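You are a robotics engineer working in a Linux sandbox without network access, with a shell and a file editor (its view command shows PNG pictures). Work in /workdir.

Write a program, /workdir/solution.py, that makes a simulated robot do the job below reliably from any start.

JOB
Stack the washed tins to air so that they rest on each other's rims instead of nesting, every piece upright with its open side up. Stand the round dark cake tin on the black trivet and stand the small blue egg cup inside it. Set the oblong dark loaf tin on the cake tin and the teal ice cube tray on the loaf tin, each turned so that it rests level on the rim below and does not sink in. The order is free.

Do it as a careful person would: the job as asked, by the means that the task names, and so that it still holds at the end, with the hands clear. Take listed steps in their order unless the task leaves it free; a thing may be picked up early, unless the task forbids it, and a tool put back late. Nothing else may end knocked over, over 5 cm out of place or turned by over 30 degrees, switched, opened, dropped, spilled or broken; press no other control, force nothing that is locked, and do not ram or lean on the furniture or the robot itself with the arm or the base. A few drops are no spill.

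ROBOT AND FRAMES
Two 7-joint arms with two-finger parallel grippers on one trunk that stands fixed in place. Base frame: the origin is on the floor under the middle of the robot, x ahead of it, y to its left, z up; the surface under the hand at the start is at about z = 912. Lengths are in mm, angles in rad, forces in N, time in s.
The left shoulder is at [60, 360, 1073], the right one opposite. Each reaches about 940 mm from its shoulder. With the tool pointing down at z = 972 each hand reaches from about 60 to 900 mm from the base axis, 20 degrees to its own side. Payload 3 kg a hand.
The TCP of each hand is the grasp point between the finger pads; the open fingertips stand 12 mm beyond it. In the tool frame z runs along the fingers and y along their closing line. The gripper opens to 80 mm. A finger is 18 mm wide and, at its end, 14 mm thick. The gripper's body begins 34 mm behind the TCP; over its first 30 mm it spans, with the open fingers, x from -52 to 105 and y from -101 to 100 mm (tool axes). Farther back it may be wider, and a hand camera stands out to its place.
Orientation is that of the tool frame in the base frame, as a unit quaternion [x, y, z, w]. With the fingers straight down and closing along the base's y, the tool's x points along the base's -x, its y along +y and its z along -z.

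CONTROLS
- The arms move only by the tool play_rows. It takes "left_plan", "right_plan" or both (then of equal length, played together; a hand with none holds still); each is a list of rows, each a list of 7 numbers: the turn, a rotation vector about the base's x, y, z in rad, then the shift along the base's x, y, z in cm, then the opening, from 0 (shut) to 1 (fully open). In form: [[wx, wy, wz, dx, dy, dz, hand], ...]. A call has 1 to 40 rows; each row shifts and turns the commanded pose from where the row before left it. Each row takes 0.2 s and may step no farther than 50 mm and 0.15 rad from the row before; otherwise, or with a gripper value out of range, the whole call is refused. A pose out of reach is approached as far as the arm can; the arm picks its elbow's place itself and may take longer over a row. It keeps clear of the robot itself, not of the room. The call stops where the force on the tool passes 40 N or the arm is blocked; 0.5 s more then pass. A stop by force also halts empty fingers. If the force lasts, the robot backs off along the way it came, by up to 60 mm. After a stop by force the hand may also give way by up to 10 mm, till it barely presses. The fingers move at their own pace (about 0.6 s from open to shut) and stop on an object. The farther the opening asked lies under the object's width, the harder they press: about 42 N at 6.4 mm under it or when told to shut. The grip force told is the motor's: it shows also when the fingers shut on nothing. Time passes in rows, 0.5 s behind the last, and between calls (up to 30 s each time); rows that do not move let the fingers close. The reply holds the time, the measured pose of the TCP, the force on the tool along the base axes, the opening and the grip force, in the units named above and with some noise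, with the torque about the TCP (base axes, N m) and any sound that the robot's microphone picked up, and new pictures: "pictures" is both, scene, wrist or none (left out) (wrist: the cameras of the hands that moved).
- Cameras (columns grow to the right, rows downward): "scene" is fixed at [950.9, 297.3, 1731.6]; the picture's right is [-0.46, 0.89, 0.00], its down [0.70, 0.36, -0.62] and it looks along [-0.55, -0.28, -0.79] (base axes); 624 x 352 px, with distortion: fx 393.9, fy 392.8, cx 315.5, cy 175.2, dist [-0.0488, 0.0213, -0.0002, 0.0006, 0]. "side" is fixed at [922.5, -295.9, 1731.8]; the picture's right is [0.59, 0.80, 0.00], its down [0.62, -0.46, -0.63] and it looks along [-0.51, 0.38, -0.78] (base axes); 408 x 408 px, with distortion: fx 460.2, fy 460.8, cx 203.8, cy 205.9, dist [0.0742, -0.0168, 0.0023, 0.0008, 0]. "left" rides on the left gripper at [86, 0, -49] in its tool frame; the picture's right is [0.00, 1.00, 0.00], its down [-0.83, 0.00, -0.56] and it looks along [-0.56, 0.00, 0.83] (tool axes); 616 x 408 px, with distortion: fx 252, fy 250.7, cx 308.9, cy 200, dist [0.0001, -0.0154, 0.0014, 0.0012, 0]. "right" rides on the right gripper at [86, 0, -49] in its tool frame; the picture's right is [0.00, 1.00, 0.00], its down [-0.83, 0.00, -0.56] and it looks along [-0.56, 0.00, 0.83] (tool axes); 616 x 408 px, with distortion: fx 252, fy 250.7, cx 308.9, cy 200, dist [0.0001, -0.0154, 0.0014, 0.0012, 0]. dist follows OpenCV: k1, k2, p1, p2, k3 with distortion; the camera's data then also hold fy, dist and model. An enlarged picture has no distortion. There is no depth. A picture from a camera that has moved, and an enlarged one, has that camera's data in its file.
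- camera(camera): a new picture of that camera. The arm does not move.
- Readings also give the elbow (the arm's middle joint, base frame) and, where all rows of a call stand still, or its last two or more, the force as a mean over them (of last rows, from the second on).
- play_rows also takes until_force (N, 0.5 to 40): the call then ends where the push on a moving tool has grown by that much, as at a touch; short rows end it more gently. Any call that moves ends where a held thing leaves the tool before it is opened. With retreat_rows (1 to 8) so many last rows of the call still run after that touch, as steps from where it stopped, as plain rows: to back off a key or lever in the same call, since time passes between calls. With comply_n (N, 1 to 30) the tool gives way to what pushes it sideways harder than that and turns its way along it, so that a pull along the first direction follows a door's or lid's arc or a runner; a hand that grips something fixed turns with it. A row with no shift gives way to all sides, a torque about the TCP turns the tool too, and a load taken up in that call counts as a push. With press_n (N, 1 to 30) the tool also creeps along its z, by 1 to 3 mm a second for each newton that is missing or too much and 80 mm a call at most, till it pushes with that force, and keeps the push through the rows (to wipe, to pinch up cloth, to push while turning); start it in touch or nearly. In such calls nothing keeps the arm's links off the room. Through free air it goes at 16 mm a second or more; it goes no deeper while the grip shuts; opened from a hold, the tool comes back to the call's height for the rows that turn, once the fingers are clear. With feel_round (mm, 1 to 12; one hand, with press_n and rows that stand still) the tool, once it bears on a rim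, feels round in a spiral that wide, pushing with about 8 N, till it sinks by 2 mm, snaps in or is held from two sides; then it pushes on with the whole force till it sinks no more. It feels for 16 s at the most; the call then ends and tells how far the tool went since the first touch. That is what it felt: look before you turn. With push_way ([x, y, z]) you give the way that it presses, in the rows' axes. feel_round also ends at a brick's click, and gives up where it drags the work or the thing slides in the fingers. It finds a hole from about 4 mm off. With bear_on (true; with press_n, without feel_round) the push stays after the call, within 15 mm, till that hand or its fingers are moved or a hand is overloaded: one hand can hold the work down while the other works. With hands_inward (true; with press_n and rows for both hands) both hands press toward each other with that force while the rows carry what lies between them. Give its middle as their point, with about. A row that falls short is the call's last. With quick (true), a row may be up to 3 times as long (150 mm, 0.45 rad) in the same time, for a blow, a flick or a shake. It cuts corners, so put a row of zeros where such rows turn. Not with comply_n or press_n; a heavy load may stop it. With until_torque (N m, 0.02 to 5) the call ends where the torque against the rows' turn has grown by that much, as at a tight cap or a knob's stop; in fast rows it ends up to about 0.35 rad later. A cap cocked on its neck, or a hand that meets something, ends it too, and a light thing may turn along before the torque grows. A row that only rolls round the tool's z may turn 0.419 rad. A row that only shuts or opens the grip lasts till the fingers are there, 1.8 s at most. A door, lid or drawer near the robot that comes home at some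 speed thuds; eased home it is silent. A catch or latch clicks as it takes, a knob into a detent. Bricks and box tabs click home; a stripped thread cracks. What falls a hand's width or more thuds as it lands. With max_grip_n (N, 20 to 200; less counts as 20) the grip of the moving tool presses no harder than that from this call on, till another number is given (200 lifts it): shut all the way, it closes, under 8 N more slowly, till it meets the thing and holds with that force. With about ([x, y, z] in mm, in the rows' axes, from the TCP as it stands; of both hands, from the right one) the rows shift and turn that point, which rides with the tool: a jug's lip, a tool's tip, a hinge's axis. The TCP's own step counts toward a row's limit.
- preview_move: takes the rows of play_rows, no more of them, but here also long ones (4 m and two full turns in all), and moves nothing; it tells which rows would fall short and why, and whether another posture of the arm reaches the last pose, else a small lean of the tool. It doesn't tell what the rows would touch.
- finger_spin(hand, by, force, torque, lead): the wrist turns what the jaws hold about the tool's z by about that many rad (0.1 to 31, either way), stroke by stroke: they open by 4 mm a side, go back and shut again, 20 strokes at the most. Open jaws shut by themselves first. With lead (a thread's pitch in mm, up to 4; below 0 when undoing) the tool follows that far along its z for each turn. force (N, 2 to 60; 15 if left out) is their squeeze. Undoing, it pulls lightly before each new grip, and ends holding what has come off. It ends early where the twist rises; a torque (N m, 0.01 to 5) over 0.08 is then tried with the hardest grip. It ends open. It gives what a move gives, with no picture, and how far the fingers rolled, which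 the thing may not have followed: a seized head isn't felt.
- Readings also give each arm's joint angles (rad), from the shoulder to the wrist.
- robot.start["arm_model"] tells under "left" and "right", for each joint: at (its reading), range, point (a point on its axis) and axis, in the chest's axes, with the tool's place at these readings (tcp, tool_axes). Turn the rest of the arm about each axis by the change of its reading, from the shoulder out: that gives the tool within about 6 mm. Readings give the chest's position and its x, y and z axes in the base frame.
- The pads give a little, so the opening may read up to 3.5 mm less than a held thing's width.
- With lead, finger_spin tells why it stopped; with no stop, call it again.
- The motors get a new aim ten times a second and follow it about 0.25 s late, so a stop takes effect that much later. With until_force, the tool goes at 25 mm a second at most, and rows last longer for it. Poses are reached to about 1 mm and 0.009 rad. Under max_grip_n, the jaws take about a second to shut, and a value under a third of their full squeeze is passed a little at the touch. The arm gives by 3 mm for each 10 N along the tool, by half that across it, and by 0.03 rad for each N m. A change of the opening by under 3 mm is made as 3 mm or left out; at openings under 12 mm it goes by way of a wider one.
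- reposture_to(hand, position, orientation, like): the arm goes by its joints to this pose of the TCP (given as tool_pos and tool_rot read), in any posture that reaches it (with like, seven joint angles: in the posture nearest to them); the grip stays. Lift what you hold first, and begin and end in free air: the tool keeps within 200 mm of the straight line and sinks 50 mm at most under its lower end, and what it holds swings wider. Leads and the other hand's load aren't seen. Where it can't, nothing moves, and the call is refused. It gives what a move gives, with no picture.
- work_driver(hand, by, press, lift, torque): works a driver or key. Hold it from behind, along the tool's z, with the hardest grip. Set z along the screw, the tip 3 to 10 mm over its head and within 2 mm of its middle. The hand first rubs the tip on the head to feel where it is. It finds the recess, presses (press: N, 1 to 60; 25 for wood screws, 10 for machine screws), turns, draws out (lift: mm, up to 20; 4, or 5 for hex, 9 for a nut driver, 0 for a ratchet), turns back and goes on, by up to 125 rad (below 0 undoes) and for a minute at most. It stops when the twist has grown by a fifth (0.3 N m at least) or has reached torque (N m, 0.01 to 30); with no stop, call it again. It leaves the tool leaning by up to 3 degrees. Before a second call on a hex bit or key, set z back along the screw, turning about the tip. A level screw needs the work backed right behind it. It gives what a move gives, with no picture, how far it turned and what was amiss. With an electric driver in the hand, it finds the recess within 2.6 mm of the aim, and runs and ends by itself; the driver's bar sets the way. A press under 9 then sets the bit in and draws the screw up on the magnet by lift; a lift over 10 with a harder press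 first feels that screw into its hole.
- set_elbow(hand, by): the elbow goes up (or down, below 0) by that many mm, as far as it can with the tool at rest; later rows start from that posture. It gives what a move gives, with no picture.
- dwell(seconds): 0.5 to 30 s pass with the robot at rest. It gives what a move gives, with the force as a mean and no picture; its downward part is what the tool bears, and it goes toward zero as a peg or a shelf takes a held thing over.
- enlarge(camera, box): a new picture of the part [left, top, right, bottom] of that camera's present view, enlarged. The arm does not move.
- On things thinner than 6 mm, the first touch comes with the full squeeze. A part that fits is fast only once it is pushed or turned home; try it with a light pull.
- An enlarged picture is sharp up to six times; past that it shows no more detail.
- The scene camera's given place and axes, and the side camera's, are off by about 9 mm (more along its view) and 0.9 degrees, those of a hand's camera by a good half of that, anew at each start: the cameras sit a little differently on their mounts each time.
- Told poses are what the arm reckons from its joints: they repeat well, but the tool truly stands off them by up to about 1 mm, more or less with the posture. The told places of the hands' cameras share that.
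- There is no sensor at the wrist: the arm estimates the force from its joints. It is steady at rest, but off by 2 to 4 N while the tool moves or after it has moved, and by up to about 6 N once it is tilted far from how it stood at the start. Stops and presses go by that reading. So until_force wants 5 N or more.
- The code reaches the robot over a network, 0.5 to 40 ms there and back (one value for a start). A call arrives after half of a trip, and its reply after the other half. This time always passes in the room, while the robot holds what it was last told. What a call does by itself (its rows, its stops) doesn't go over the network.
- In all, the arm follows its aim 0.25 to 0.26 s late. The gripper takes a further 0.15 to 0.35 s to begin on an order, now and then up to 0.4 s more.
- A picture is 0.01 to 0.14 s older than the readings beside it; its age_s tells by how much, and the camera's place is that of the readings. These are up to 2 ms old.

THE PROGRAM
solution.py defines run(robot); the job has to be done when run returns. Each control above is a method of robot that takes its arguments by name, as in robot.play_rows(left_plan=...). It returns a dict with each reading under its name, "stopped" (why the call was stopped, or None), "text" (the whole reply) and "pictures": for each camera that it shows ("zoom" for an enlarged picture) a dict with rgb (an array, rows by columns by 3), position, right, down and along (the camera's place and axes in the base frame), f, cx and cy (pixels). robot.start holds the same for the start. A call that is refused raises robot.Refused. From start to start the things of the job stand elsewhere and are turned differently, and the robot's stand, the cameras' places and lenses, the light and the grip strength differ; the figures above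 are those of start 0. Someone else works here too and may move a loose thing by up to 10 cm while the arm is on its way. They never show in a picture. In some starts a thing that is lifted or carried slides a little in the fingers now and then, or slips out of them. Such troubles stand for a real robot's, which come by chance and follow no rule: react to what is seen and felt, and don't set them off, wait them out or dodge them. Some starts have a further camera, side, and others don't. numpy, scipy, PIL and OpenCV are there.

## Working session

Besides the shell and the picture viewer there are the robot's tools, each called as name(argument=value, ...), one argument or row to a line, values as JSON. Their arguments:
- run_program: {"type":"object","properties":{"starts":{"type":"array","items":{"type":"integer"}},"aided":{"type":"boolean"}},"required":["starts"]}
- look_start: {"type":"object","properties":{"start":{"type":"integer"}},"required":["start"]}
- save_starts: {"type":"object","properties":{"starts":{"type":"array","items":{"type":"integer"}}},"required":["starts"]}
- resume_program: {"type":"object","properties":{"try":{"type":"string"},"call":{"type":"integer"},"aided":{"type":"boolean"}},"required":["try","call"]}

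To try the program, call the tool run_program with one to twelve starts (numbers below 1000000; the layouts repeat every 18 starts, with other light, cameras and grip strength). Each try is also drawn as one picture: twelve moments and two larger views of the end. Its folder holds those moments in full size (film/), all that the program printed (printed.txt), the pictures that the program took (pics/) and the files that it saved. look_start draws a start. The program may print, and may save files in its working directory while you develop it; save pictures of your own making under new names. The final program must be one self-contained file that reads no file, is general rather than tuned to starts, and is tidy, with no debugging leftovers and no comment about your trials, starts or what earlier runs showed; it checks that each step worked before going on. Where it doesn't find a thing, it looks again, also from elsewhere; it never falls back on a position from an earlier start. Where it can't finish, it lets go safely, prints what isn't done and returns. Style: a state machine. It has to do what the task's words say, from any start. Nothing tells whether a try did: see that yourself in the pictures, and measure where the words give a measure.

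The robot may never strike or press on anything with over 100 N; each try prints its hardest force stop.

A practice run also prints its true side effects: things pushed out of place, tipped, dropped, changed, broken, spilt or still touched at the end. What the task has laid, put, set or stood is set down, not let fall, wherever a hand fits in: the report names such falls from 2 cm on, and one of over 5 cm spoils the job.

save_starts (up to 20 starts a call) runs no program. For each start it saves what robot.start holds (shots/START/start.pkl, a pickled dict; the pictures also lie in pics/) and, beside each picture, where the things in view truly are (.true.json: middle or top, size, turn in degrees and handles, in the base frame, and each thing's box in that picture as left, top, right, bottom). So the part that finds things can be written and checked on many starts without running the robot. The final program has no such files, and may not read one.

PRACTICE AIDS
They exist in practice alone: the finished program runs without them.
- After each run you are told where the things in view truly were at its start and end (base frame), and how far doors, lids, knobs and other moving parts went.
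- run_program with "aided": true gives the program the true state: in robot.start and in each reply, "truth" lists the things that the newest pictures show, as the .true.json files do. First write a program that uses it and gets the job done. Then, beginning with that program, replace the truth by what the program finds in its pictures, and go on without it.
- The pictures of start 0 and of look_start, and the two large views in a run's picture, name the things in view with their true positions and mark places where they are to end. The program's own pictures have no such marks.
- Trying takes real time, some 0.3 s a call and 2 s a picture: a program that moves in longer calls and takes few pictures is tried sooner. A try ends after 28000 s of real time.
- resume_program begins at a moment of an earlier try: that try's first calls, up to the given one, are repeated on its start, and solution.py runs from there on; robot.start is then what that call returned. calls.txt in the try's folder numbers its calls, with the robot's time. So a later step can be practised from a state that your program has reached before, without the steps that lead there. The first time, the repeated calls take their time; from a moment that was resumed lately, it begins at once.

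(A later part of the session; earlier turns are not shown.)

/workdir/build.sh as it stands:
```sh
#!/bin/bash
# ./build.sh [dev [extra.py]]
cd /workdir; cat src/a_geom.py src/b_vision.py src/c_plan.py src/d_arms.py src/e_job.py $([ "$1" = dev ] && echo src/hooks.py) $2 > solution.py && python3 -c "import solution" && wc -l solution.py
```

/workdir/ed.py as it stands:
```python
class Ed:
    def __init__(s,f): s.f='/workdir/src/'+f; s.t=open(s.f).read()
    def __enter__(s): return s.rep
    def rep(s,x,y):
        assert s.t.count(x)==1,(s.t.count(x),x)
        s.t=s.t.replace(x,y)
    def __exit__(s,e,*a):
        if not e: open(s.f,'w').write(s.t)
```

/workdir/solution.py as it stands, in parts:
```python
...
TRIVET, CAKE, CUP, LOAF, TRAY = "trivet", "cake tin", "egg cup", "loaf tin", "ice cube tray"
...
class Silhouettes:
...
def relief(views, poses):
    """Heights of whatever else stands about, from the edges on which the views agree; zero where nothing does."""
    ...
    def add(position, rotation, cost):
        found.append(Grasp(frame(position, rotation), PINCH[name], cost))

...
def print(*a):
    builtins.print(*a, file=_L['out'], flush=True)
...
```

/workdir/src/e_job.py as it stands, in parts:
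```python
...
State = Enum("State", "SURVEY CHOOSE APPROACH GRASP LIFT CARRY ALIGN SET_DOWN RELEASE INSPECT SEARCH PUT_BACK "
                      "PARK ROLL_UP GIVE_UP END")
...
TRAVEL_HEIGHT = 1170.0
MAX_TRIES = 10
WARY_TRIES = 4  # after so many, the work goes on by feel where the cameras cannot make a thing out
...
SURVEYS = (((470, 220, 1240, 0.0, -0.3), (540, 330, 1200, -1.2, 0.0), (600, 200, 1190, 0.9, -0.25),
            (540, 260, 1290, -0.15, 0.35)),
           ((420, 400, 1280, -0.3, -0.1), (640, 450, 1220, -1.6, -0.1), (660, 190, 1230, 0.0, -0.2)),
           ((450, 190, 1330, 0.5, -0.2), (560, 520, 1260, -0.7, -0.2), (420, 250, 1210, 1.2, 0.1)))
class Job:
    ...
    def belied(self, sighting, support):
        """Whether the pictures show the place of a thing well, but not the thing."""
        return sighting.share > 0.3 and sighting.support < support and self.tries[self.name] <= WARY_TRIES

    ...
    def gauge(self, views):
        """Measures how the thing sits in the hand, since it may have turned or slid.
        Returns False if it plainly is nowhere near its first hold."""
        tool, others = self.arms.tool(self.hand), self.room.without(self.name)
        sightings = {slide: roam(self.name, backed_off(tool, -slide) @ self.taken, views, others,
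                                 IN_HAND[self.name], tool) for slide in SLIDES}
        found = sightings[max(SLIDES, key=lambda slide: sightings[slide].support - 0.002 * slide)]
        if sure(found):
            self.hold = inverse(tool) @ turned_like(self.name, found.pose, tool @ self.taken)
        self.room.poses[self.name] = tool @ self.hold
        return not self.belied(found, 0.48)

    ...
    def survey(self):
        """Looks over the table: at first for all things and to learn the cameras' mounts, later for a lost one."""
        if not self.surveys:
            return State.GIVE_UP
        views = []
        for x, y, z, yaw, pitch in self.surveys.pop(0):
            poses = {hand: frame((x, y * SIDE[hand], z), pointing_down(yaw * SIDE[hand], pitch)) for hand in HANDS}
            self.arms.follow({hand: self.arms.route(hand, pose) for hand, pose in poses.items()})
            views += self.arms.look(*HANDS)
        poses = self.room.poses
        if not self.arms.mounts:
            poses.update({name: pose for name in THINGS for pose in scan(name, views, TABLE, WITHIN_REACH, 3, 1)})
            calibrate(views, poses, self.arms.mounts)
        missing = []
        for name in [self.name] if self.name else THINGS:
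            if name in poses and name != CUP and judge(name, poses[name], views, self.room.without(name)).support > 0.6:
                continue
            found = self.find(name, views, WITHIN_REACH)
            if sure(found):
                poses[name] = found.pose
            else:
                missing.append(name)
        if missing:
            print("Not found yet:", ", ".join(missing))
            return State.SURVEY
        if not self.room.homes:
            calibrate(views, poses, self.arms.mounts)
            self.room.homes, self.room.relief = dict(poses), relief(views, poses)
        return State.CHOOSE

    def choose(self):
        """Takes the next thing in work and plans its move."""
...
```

```bash
cd /workdir && python3 - <<'E'
from ed import Ed
with Ed('e_job.py') as rep:
    rep('MAX_TRIES = 10','MAX_TRIES = 14')
    rep('return not self.belied(found, 0.48)','return not self.belied(found, 0.4 if self.name == CUP else 0.48)')
    rep('''            self.room.homes, self.room.relief = dict(poses), relief(views, poses)
        return State.CHOOSE
''','''            self.room.homes, self.room.relief = dict(poses), relief(views, poses)
        self.surveys = list(SURVEYS)
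        return State.CHOOSE
''')
E
./build.sh && awk 'length>120{print FILENAME": "FNR": "length}' solution.py; python3 -m pyflakes solution.py 2>&1 | head; python3 - <<'E'
import ast,re
src=open('/workdir/solution.py').read(); t=ast.parse(src)
names=set()
for n in ast.walk(t):
    if isinstance(n,(ast.FunctionDef,ast.ClassDef)): names.add(n.name)
for n in t.body:
    if isinstance(n,ast.Assign):
        for x in ast.walk(n.targets[0]):
            if isinstance(x,ast.Name): names.add(x.id)
print('used once:',[n for n in names if len(re.findall(r'\b%s\b'%n,src))<2])
print([w for w in ('truth','open(','pickle','_L[','HARNESS','start0') if w in src])
E
sed -n '/^class Job/,/# ---.* states/p' solution.py | sed -n '75,175p'
```

```text
1537 solution.py
python3.13: No module named pyflakes
used once: ['park', 'choose', 'approach', 'inspect', 'put_back', 'align', 'survey', 'roll_up', 'give_up', 'set_down', 'search']
[]
        return [view for view in views if view.hand in self.watchers()]

    def showing(self, views):
        return judge(self.name, self.origin, self.watched(views), self.room.without(self.name)).support

    def sight(self, name, views):
        """Looks for a resting thing where it was and, unless it shows as well there, round about."""
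        known, others = self.room.poses[name], self.room.without(name)
        if name == CUP and toppled(known):
            found = settle_fallen_cup(known, [view for view in views if view.hand != self.hand], others)
        else:
            here = settle(name, known, views, others)
            found = locate(name, views, others, known[2, 3], around(known, 130))
            if not sure(found) or found.support < here.support + 0.06:
                found = here
        return found._replace(pose=turned_like(name, found.pose, known))

    def find(self, name, views, area):
        """Looks for a thing in an area of the table. One that has been handled may also be on the stack,
        lean on something or have toppled."""
        others = self.room.without(name)
        if name not in self.handled:
            return locate(name, views, others, TABLE, area)
        seat = frame(self.room.seat(name))
        levels = (TABLE, area), (seat[2, 3], around(seat, 80))
        level = max((locate(name, views, others, *where) for where in levels), key=evidence)
        if name == CUP:
            fallen = max((locate_fallen_cup(views, others, *where) for where in levels), key=evidence)
            return fallen if sure(fallen) and fallen.share > 1.5 and toppled(fallen.pose) else level
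        slants = (TABLE + 10, area), (TABLE + 35, area), (seat[2, 3] - 12, around(seat, 80))
        leaning = max((locate_leaning(name, views, others, *where) for where in slants), key=evidence)
        return leaning if leaning.share > 1.2 and leaning.support > max(level.support + 0.06, 0.65) else level

    def belied(self, sighting, support):
        """Whether the pictures show the place of a thing well, but not the thing."""
        return sighting.share > 0.3 and sighting.support < support and self.tries[self.name] <= WARY_TRIES

    def refresh(self, name, views):
        """Updates a resting thing's pose. Returns False if it is plainly gone."""
        found = self.sight(name, views)
        if sure(found) and (found.share > 0.3 or apart(found.pose, self.room.poses[name]) > 10):
            self.room.poses[name] = found.pose
        return not self.belied(found, 0.4)

    def notice_moves(self, views):
        """Follows the other things that are not part of the stack yet, in case that one has been moved."""
        for name in self.room.without(self.name):
            if (CAKE if name == TRIVET else name) not in self.placed:
                found = self.sight(name, views)
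                if sure(found) and found.share > 0.4 and apart(found.pose, self.room.poses[name]) > 15:
                    self.room.poses[name] = found.pose

    def stands(self, name, views):
        """Checks the thing that is to bear the next one. If it has been upset, the job goes back to it."""
        poses = self.room.poses
        if self.refresh(name, views) and (name == TRIVET or apart(poses[name], poses[BELOW[name]]) < MOST_ASIDE):
            return True
        if name == CAKE and CUP in self.placed:
            del poses[CUP]  # it rides in the tin, and is looked for again afterwards
        if name in self.placed:
            self.placed &= set(ORDER[:ORDER.index(name)])
        return False

    def still_there(self, views):
        known, found = self.room.poses[self.name], self.sight(self.name, views)
        if sure(found):
            return same_pose(found.pose, known, *((10.0, 0.25) if toppled(known) else (7.0, 0.06)))
        return found.share < 0.3

    def holding(self):
        return self.arms.width(self.hand) > self.pinch.least

    def gauge(self, views):
        """Measures how the thing sits in the hand, since it may have turned or slid.
        Returns False if it plainly is nowhere near its first hold."""
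        tool, others = self.arms.tool(self.hand), self.room.without(self.name)
        sightings = {slide: roam(self.name, backed_off(tool, -slide) @ self.taken, views, others,
                                 IN_HAND[self.name], tool) for slide in SLIDES}
        found = sightings[max(SLIDES, key=lambda slide: sightings[slide].support - 0.002 * slide)]
        if sure(found):
            self.hold = inverse(tool) @ turned_like(self.name, found.pose, tool @ self.taken)
        self.room.poses[self.name] = tool @ self.hold
        return not self.belied(found, 0.4 if self.name == CUP else 0.48)

    def way_to(self, goal):
        return self.room.carry_path(self.hand, self.name, self.arms.tool(self.hand), self.hold, goal)[0]

    def bring(self, path):
        """Carries the held thing along a path. Returns whether it got to its end."""
        arrived = bool(path) and self.arms.lead(self.hand, path)
        self.room.poses[self.name] = self.arms.tool(self.hand) @ self.hold
        return arrived

    def seated(self, pose):
        """Whether the thing in work would rest level in its place at this pose."""
        seat = frame(self.room.seat(self.name))
        across = self.name != TRAY or abs(math.cos(yaw_of(pose) - yaw_of(self.room.poses[LOAF]))) < 0.5
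        aside, above, tilt = LEEWAY[self.name]
        return across and apart(pose, seat) < aside and abs(pose[2, 3] - seat[2, 3]) < above and tilt_of(pose) < tilt

    def lower(self, pose):
```

```bash
cd /workdir && cp solution.py solution_clean_v3.py && rm -rf src_v3 && cp -r src src_v3 && md5sum solution.py
```

```text
b5085f304d7e844472647d405064c792  solution.py
```

run_program(
  starts=[162,163,164,165,166,167,168,169,170,171,172,173],
)

```text
start 162: the program ran to its end; ended at 218 s after 162 calls; force stops 0; side effects: none; picture: runs/034_start162/film.png
truly, at the start (base frame, mm): cake tin middle [455.0, 100.0, 949.0], turned -91.0 degrees; trivet middle [690.0, 100.0, 921.0], turned -90.0 degrees; egg cup middle [514.0, -315.0, 943.0], turned -93.0 degrees; loaf tin middle [550.0, 320.0, 947.0], turned 0.0 degrees; ice cube tray middle [513.0, -97.0, 928.0], turned -178.0 degrees; tea towel middle [568.0, 600.0, 915.0], its own corners [[443.0, 442.0, 913.0], [448.0, 443.0, 915.0], [447.0, 450.0, 916.0], [448.0, 454.0, 918.0]], 26% lying open; colander middle [890.0, 430.0, 974.0], turned -80.0 degrees; saucepan lid middle [903.0, -66.0, 1027.0], turned -130.0 degrees
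truly, at the end (base frame, mm): cake tin middle [688.0, 98.0, 967.0], turned -91.0 degrees; trivet middle [690.0, 100.0, 921.0], turned -90.0 degrees; egg cup middle [648.0, 73.0, 965.0], turned -63.0 degrees; loaf tin middle [688.0, 97.0, 1040.0], turned -15.0 degrees; ice cube tray middle [689.0, 99.0, 1091.0], turned -105.0 degrees
truly, parts that move: dishwasher program dial turns from 0 (shut) to 240 (open) degrees: 0 at the start, 0 to 0 on the way, 0 at the end; top left unit drawer slides from 0 (shut) to 600 (open) mm: 0 at the start, 0 to 0 on the way, 0 at the end; dial turns from 0 (shut) to 355 (open) degrees: 0 at the start, 0 to 0 on the way, 0 at the end; second left unit drawer slides from 0 (shut) to 600 (open) mm: 0 at the start, 0 to 0 on the way, 0 at the end
cake tin: in place
egg cup: in place
loaf tin: in place
ice cube tray: in place

start 163: the program ran to its end; ended at 240 s after 175 calls; force stops 0; side effects: none; picture: runs/034_start163/film.png
truly, at the start (base frame, mm): cake tin middle [530.0, 100.0, 949.0], turned 0.0 degrees; trivet middle [740.0, 100.0, 921.0], turned -90.0 degrees; egg cup middle [640.0, -204.0, 943.0], turned -161.0 degrees; loaf tin middle [590.0, 304.0, 947.0], turned -7.0 degrees; ice cube tray middle [580.0, -90.0, 928.0], turned 0.0 degrees; tea towel middle [618.0, 600.0, 915.0], its own corners [[493.0, 442.0, 913.0], [498.0, 443.0, 915.0], [497.0, 450.0, 916.0], [497.0, 455.0, 918.0]], 26% lying open
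truly, at the end (base frame, mm): cake tin middle [738.0, 98.0, 967.0], turned -1.0 degrees; trivet middle [740.0, 100.0, 921.0], turned -90.0 degrees; egg cup middle [699.0, 71.0, 965.0], turned 20.0 degrees; loaf tin middle [736.0, 96.0, 1040.0], turned 24.0 degrees; ice cube tray middle [736.0, 95.0, 1091.0], turned -67.0 degrees
truly, parts that move: top left unit drawer slides from 0 (shut) to 600 (open) mm: 0 at the start, 0 to 0 on the way, 0 at the end; dial turns from 0 (shut) to 355 (open) degrees: 0 at the start, 0 to 0 on the way, 0 at the end
cake tin: in place
egg cup: in place
loaf tin: in place
ice cube tray: in place

start 164: the program ran to its end; ended at 229 s after 170 calls; force stops 0; side effects: none; picture: runs/034_start164/film.png
truly, at the start (base frame, mm): cake tin middle [530.0, 0.0, 949.0], turned 0.0 degrees; trivet middle [740.0, 0.0, 921.0], turned -90.0 degrees; egg cup middle [573.0, -454.0, 943.0], turned -82.0 degrees; loaf tin middle [536.0, 233.0, 947.0], turned 14.0 degrees; ice cube tray middle [580.0, -190.0, 928.0], turned 0.0 degrees; tea towel middle [618.0, 500.0, 915.0], its own corners [[493.0, 342.0, 913.0], [498.0, 343.0, 915.0], [497.0, 350.0, 916.0], [498.0, 354.0, 918.0]], 26% lying open; saucepan lid middle [953.0, -166.0, 1027.0], turned -130.0 degrees
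truly, at the end (base frame, mm): cake tin middle [739.0, 0.0, 967.0], turned 11.0 degrees; trivet middle [740.0, 0.0, 921.0], turned -90.0 degrees; egg cup middle [715.0, -16.0, 965.0], turned -53.0 degrees; loaf tin middle [740.0, 1.0, 1040.0], turned 119.0 degrees; ice cube tray middle [739.0, 1.0, 1091.0], turned 29.0 degrees
truly, parts that move: top left unit drawer slides from 0 (shut) to 600 (open) mm: 0 at the start, 0 to 0 on the way, 0 at the end; dial turns from 0 (shut) to 355 (open) degrees: 0 at the start, 0 to 0 on the way, 0 at the end; second left unit drawer slides from 0 (shut) to 600 (open) mm: 0 at the start, 0 to 0 on the way, 0 at the end
cake tin: in place
egg cup: in place
loaf tin: in place
ice cube tray: in place

start 165: the program ran to its end; ended at 267 s after 192 calls; force stops 0; side effects: none; picture: runs/034_start165/film.png
truly, at the start (base frame, mm): cake tin middle [430.0, 50.0, 949.0], turned 0.0 degrees; trivet middle [640.0, 50.0, 921.0], turned -90.0 degrees; egg cup middle [360.0, -330.0, 943.0], turned -21.0 degrees; loaf tin middle [450.0, 264.0, 947.0], turned 176.0 degrees; ice cube tray middle [480.0, -140.0, 928.0], turned 0.0 degrees; saucepan lid middle [853.0, -116.0, 1027.0], turned -130.0 degrees; saucepan middle [800.0, -180.0, 961.0], turned -130.0 degrees; flask cup middle [950.0, -320.0, 1144.0], turned -90.0 degrees; tea towel middle [518.0, 550.0, 915.0], its own corners [[393.0, 392.0, 913.0], [398.0, 393.0, 915.0], [397.0, 400.0, 916.0], [398.0, 405.0, 918.0]], 26% lying open; vacuum flask middle [950.0, -320.0, 1038.0], turned -90.0 degrees; measuring jug middle [890.0, 80.0, 984.0], turned -60.0 degrees
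truly, at the end (base frame, mm): cake tin middle [640.0, 50.0, 967.0], turned 12.0 degrees; trivet middle [640.0, 50.0, 921.0], turned -90.0 degrees; egg cup middle [628.0, 42.0, 965.0], turned 74.0 degrees; loaf tin middle [639.0, 47.0, 1040.0], turned 161.0 degrees; ice cube tray middle [639.0, 45.0, 1091.0], turned 71.0 degrees
truly, parts that move: top left unit drawer slides from 0 (shut) to 600 (open) mm: 0 at the start, 0 to 0 on the way, 0 at the end; dial turns from 0 (shut) to 355 (open) degrees: 0 at the start, 0 to 0 on the way, 0 at the end; dishwasher program dial turns from 0 (shut) to 240 (open) degrees: 0 at the start, 0 to 0 on the way, 0 at the end; second left unit drawer slides from 0 (shut) to 600 (open) mm: 0 at the start, 0 to 0 on the way, 0 at the end
The ice cube tray slipped out of the fingers.
cake tin: in place
egg cup: in place
loaf tin: in place
ice cube tray: in place

start 166: the program ran to its end; ended at 323 s after 219 calls; force stops 0; side effects: none; picture: runs/034_start166/film.png
truly, at the start (base frame, mm): cake tin middle [530.0, 50.0, 949.0], turned 0.0 degrees; trivet middle [740.0, 50.0, 921.0], turned -90.0 degrees; egg cup middle [532.0, -247.0, 943.0], turned 3.0 degrees; loaf tin middle [528.0, 273.0, 947.0], turned -178.0 degrees; ice cube tray middle [580.0, -140.0, 928.0], turned 0.0 degrees; tea towel middle [618.0, 550.0, 915.0], its own corners [[493.0, 392.0, 913.0], [498.0, 393.0, 915.0], [497.0, 400.0, 916.0], [498.0, 404.0, 918.0]], 26% lying open
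truly, at the end (base frame, mm): cake tin middle [739.0, 49.0, 967.0], turned 0.0 degrees; trivet middle [740.0, 50.0, 921.0], turned -90.0 degrees; egg cup middle [700.0, 24.0, 965.0], turned -27.0 degrees; loaf tin middle [737.0, 47.0, 1040.0], turned 17.0 degrees; ice cube tray middle [737.0, 49.0, 1091.0], turned -72.0 degrees
truly, parts that move: top left unit drawer slides from 0 (shut) to 600 (open) mm: 0 at the start, 0 to 0 on the way, 0 at the end; dial turns from 0 (shut) to 355 (open) degrees: 0 at the start, 0 to 0 on the way, 0 at the end
The ice cube tray slipped out of the fingers.
The ice cube tray slipped out of the fingers.
cake tin: in place
egg cup: in place
loaf tin: in place
ice cube tray: in place

start 167: the program ran to its end; ended at 251 s after 179 calls; force stops 0; side effects: none; picture: runs/034_start167/film.png
truly, at the start (base frame, mm): cake tin middle [530.0, 0.0, 949.0], turned 0.0 degrees; trivet middle [740.0, 0.0, 921.0], turned -90.0 degrees; egg cup middle [780.0, -466.0, 943.0], turned 20.0 degrees; loaf tin middle [600.0, 220.0, 947.0], turned 0.0 degrees; ice cube tray middle [534.0, -200.0, 928.0], turned 12.0 degrees; tea towel middle [618.0, 500.0, 915.0], its own corners [[493.0, 342.0, 913.0], [498.0, 343.0, 915.0], [497.0, 350.0, 916.0], [498.0, 354.0, 918.0]], 26% lying open
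truly, at the end (base frame, mm): cake tin middle [738.0, 0.0, 967.0], turned -18.0 degrees; trivet middle [740.0, 0.0, 921.0], turned -90.0 degrees; egg cup middle [714.0, -17.0, 965.0], turned -4.0 degrees; loaf tin middle [737.0, 0.0, 1040.0], turned -60.0 degrees; ice cube tray middle [739.0, -1.0, 1091.0], turned 29.0 degrees
truly, parts that move: dial turns from 0 (shut) to 355 (open) degrees: 0 at the start, 0 to 0 on the way, 0 at the end
The egg cup slipped out of the fingers.
cake tin: in place
egg cup: in place
loaf tin: in place
ice cube tray: in place

start 168: the program ran to its end; ended at 227 s after 164 calls; force stops 0; side effects: none; picture: runs/034_start168/film.png
truly, at the start (base frame, mm): cake tin middle [530.0, 100.0, 949.0], turned 0.0 degrees; trivet middle [740.0, 100.0, 921.0], turned -90.0 degrees; egg cup middle [467.0, -329.0, 943.0], turned -71.0 degrees; loaf tin middle [631.0, 323.0, 947.0], turned 158.0 degrees; ice cube tray middle [580.0, -90.0, 928.0], turned 0.0 degrees; tea towel middle [618.0, 600.0, 915.0], its own corners [[493.0, 442.0, 913.0], [498.0, 443.0, 915.0], [497.0, 450.0, 916.0], [498.0, 454.0, 918.0]], 26% lying open
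truly, at the end (base frame, mm): cake tin middle [738.0, 99.0, 967.0], turned 2.0 degrees; trivet middle [740.0, 100.0, 921.0], turned -90.0 degrees; egg cup middle [701.0, 72.0, 965.0], turned -10.0 degrees; loaf tin middle [736.0, 96.0, 1040.0], turned -157.0 degrees; ice cube tray middle [736.0, 99.0, 1091.0], turned -66.0 degrees
truly, parts that move: top left unit drawer slides from 0 (shut) to 600 (open) mm: 0 at the start, 0 to 0 on the way, 0 at the end; dial turns from 0 (shut) to 355 (open) degrees: 0 at the start, 0 to 0 on the way, 0 at the end
cake tin: in place
egg cup: in place
loaf tin: in place
ice cube tray: in place

start 169: the program ran to its end; ended at 213 s after 155 calls; force stops 0; side effects: none; picture: runs/034_start169/film.png
truly, at the start (base frame, mm): cake tin middle [480.0, 100.0, 949.0], turned 0.0 degrees; trivet middle [690.0, 100.0, 921.0], turned -90.0 degrees; egg cup middle [576.0, -255.0, 943.0], turned 107.0 degrees; loaf tin middle [550.0, 320.0, 947.0], turned 0.0 degrees; ice cube tray middle [516.0, -99.0, 928.0], turned 4.0 degrees; tea towel middle [568.0, 600.0, 915.0], its own corners [[443.0, 442.0, 913.0], [448.0, 443.0, 915.0], [447.0, 450.0, 916.0], [447.0, 455.0, 918.0]], 26% lying open; dishwasher program dial middle [385.0, -45.0, 795.0], turned to 0.0 degrees (shut 0.0, open 240.0); saucepan lid middle [903.0, -66.0, 1027.0], turned -130.0 degrees; saucepan middle [850.0, -130.0, 961.0], turned -130.0 degrees
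truly, at the end (base frame, mm): cake tin middle [689.0, 100.0, 967.0], turned -1.0 degrees; trivet middle [690.0, 100.0, 921.0], turned -90.0 degrees; egg cup middle [651.0, 74.0, 965.0], turned 136.0 degrees; loaf tin middle [688.0, 99.0, 1040.0], turned -15.0 degrees; ice cube tray middle [688.0, 101.0, 1091.0], turned 75.0 degrees
truly, parts that move: dishwasher program dial turns from 0 (shut) to 240 (open) degrees: 0 at the start, 0 to 0 on the way, 0 at the end; top left unit drawer slides from 0 (shut) to 600 (open) mm: 0 at the start, 0 to 0 on the way, 0 at the end; dial turns from 0 (shut) to 355 (open) degrees: 0 at the start, 0 to 0 on the way, 0 at the end; second left unit drawer slides from 0 (shut) to 600 (open) mm: 0 at the start, 0 to 0 on the way, 0 at the end
cake tin: in place
egg cup: in place
loaf tin: in place
ice cube tray: in place

start 170: the program ran to its end; ended at 258 s after 184 calls; force stops 0; side effects: none; picture: runs/034_start170/film.png
truly, at the start (base frame, mm): cake tin middle [530.0, 50.0, 949.0], turned 0.0 degrees; trivet middle [740.0, 50.0, 921.0], turned -90.0 degrees; egg cup middle [649.0, -415.0, 943.0], turned -70.0 degrees; loaf tin middle [600.0, 270.0, 947.0], turned 0.0 degrees; ice cube tray middle [532.0, -267.0, 928.0], turned -94.0 degrees; colander middle [940.0, 380.0, 974.0], turned -80.0 degrees; tea towel middle [618.0, 550.0, 915.0], its own corners [[493.0, 392.0, 913.0], [498.0, 393.0, 915.0], [497.0, 400.0, 916.0], [498.0, 404.0, 918.0]], 26% lying open; measuring jug middle [990.0, 80.0, 984.0], turned -60.0 degrees
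truly, at the end (base frame, mm): cake tin middle [738.0, 47.0, 967.0], turned 1.0 degrees; trivet middle [740.0, 50.0, 921.0], turned -90.0 degrees; egg cup middle [702.0, 21.0, 965.0], turned -41.0 degrees; loaf tin middle [740.0, 45.0, 1040.0], turned -105.0 degrees; ice cube tray middle [738.0, 44.0, 1091.0], turned -16.0 degrees
truly, parts that move: dishwasher program dial turns from 0 (shut) to 240 (open) degrees: 0 at the start, 0 to 0 on the way, 0 at the end; top left unit drawer slides from 0 (shut) to 600 (open) mm: 0 at the start, 0 to 0 on the way, 0 at the end; dial turns from 0 (shut) to 355 (open) degrees: 0 at the start, 0 to 0 on the way, 0 at the end; second left unit drawer slides from 0 (shut) to 600 (open) mm: 0 at the start, 0 to 0 on the way, 0 at the end
The cake tin slipped out of the fingers.
cake tin: in place
egg cup: in place
loaf tin: in place
ice cube tray: in place

start 171: the program ran to its end; ended at 245 s after 164 calls; force stops 0; side effects: none; picture: runs/034_start171/film.png
truly, at the start (base frame, mm): cake tin middle [514.0, 28.0, 949.0], turned -178.0 degrees; trivet middle [740.0, 0.0, 921.0], turned -90.0 degrees; egg cup middle [557.0, -296.0, 943.0], turned -123.0 degrees; loaf tin middle [550.0, 223.0, 947.0], turned 2.0 degrees; ice cube tray middle [580.0, -190.0, 928.0], turned 0.0 degrees; tea towel middle [618.0, 500.0, 915.0], its own corners [[493.0, 342.0, 913.0], [498.0, 343.0, 915.0], [497.0, 350.0, 916.0], [498.0, 354.0, 918.0]], 26% lying open; colander middle [940.0, 330.0, 974.0], turned -80.0 degrees; dishwasher program dial middle [435.0, -145.0, 795.0], turned to 0.0 degrees (shut 0.0, open 240.0)
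truly, at the end (base frame, mm): cake tin middle [741.0, -1.0, 967.0], turned -178.0 degrees; trivet middle [740.0, 0.0, 921.0], turned -90.0 degrees; egg cup middle [714.0, -18.0, 965.0], turned -124.0 degrees; loaf tin middle [743.0, -1.0, 1040.0], turned -58.0 degrees; ice cube tray middle [743.0, -1.0, 1091.0], turned 32.0 degrees
truly, parts that move: dishwasher program dial turns from 0 (shut) to 240 (open) degrees: 0 at the start, 0 to 0 on the way, 0 at the end; dial turns from 0 (shut) to 355 (open) degrees: 0 at the start, 0 to 0 on the way, 0 at the end; top left unit drawer slides from 0 (shut) to 600 (open) mm: 0 at the start, 0 to 0 on the way, 0 at the end; second left unit drawer slides from 0 (shut) to 600 (open) mm: 0 at the start, 0 to 0 on the way, 0 at the end
cake tin: in place
egg cup: in place
loaf tin: in place
ice cube tray: in place

start 172: the program ran to its end; ended at 223 s after 164 calls; force stops 0; side effects: none; picture: runs/034_start172/film.png
truly, at the start (base frame, mm): cake tin middle [530.0, 100.0, 949.0], turned 0.0 degrees; trivet middle [740.0, 100.0, 921.0], turned -90.0 degrees; egg cup middle [559.0, -387.0, 943.0], turned -159.0 degrees; loaf tin middle [632.0, 316.0, 947.0], turned 170.0 degrees; ice cube tray middle [574.0, -173.0, 928.0], turned -84.0 degrees; tea towel middle [618.0, 600.0, 915.0], its own corners [[493.0, 442.0, 913.0], [498.0, 443.0, 915.0], [497.0, 450.0, 916.0], [498.0, 454.0, 918.0]], 26% lying open
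truly, at the end (base frame, mm): cake tin middle [739.0, 99.0, 967.0], turned 3.0 degrees; trivet middle [740.0, 100.0, 921.0], turned -90.0 degrees; egg cup middle [697.0, 73.0, 965.0], turned -99.0 degrees; loaf tin middle [737.0, 97.0, 1040.0], turned -159.0 degrees; ice cube tray middle [738.0, 98.0, 1091.0], turned -69.0 degrees
truly, parts that move: top left unit drawer slides from 0 (shut) to 600 (open) mm: 0 at the start, 0 to 0 on the way, 0 at the end; dial turns from 0 (shut) to 355 (open) degrees: 0 at the start, 0 to 0 on the way, 0 at the end
cake tin: in place
egg cup: in place
loaf tin: in place
ice cube tray: in place

start 173: the program ran to its end; ended at 243 s after 174 calls; force stops 0; side effects: none; picture: runs/034_start173/film.png
truly, at the start (base frame, mm): cake tin middle [480.0, 100.0, 949.0], turned 0.0 degrees; trivet middle [690.0, 100.0, 921.0], turned -90.0 degrees; egg cup middle [639.0, -386.0, 943.0], turned 122.0 degrees; loaf tin middle [550.0, 320.0, 947.0], turned 0.0 degrees; ice cube tray middle [530.0, -90.0, 928.0], turned 0.0 degrees; saucepan lid middle [903.0, -66.0, 1027.0], turned -130.0 degrees; flask cup middle [1000.0, -270.0, 1144.0], turned -90.0 degrees; saucepan middle [850.0, -130.0, 961.0], turned -130.0 degrees; vacuum flask middle [1000.0, -270.0, 1038.0], turned -90.0 degrees; tea towel middle [568.0, 600.0, 915.0], its own corners [[443.0, 442.0, 913.0], [448.0, 443.0, 915.0], [447.0, 450.0, 916.0], [448.0, 454.0, 918.0]], 26% lying open
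truly, at the end (base frame, mm): cake tin middle [689.0, 99.0, 967.0], turned 0.0 degrees; trivet middle [690.0, 100.0, 921.0], turned -90.0 degrees; egg cup middle [650.0, 72.0, 965.0], turned 153.0 degrees; loaf tin middle [688.0, 97.0, 1040.0], turned -15.0 degrees; ice cube tray middle [689.0, 99.0, 1091.0], turned 75.0 degrees
truly, parts that move: dial turns from 0 (shut) to 355 (open) degrees: 0 at the start, 0 to 0 on the way, 0 at the end; top left unit drawer slides from 0 (shut) to 600 (open) mm: 0 at the start, 0 to 0 on the way, 0 at the end
cake tin: in place
egg cup: in place
loaf tin: in place
ice cube tray: in place
```

```bash
cd /workdir; ls runs/034_start170 runs/034_start170/film
```

```text
runs/034_start170:
calls.txt
film
film.png
pics
printed.txt
solution.py

runs/034_start170/film:
00_0s.png
01_39s.png
02_57s.png
03_76s.png
04_93s.png
05_104s.png
06_131s.png
07_150s.png
08_179s.png
09_200s.png
10_237s.png
11_258s.png
```

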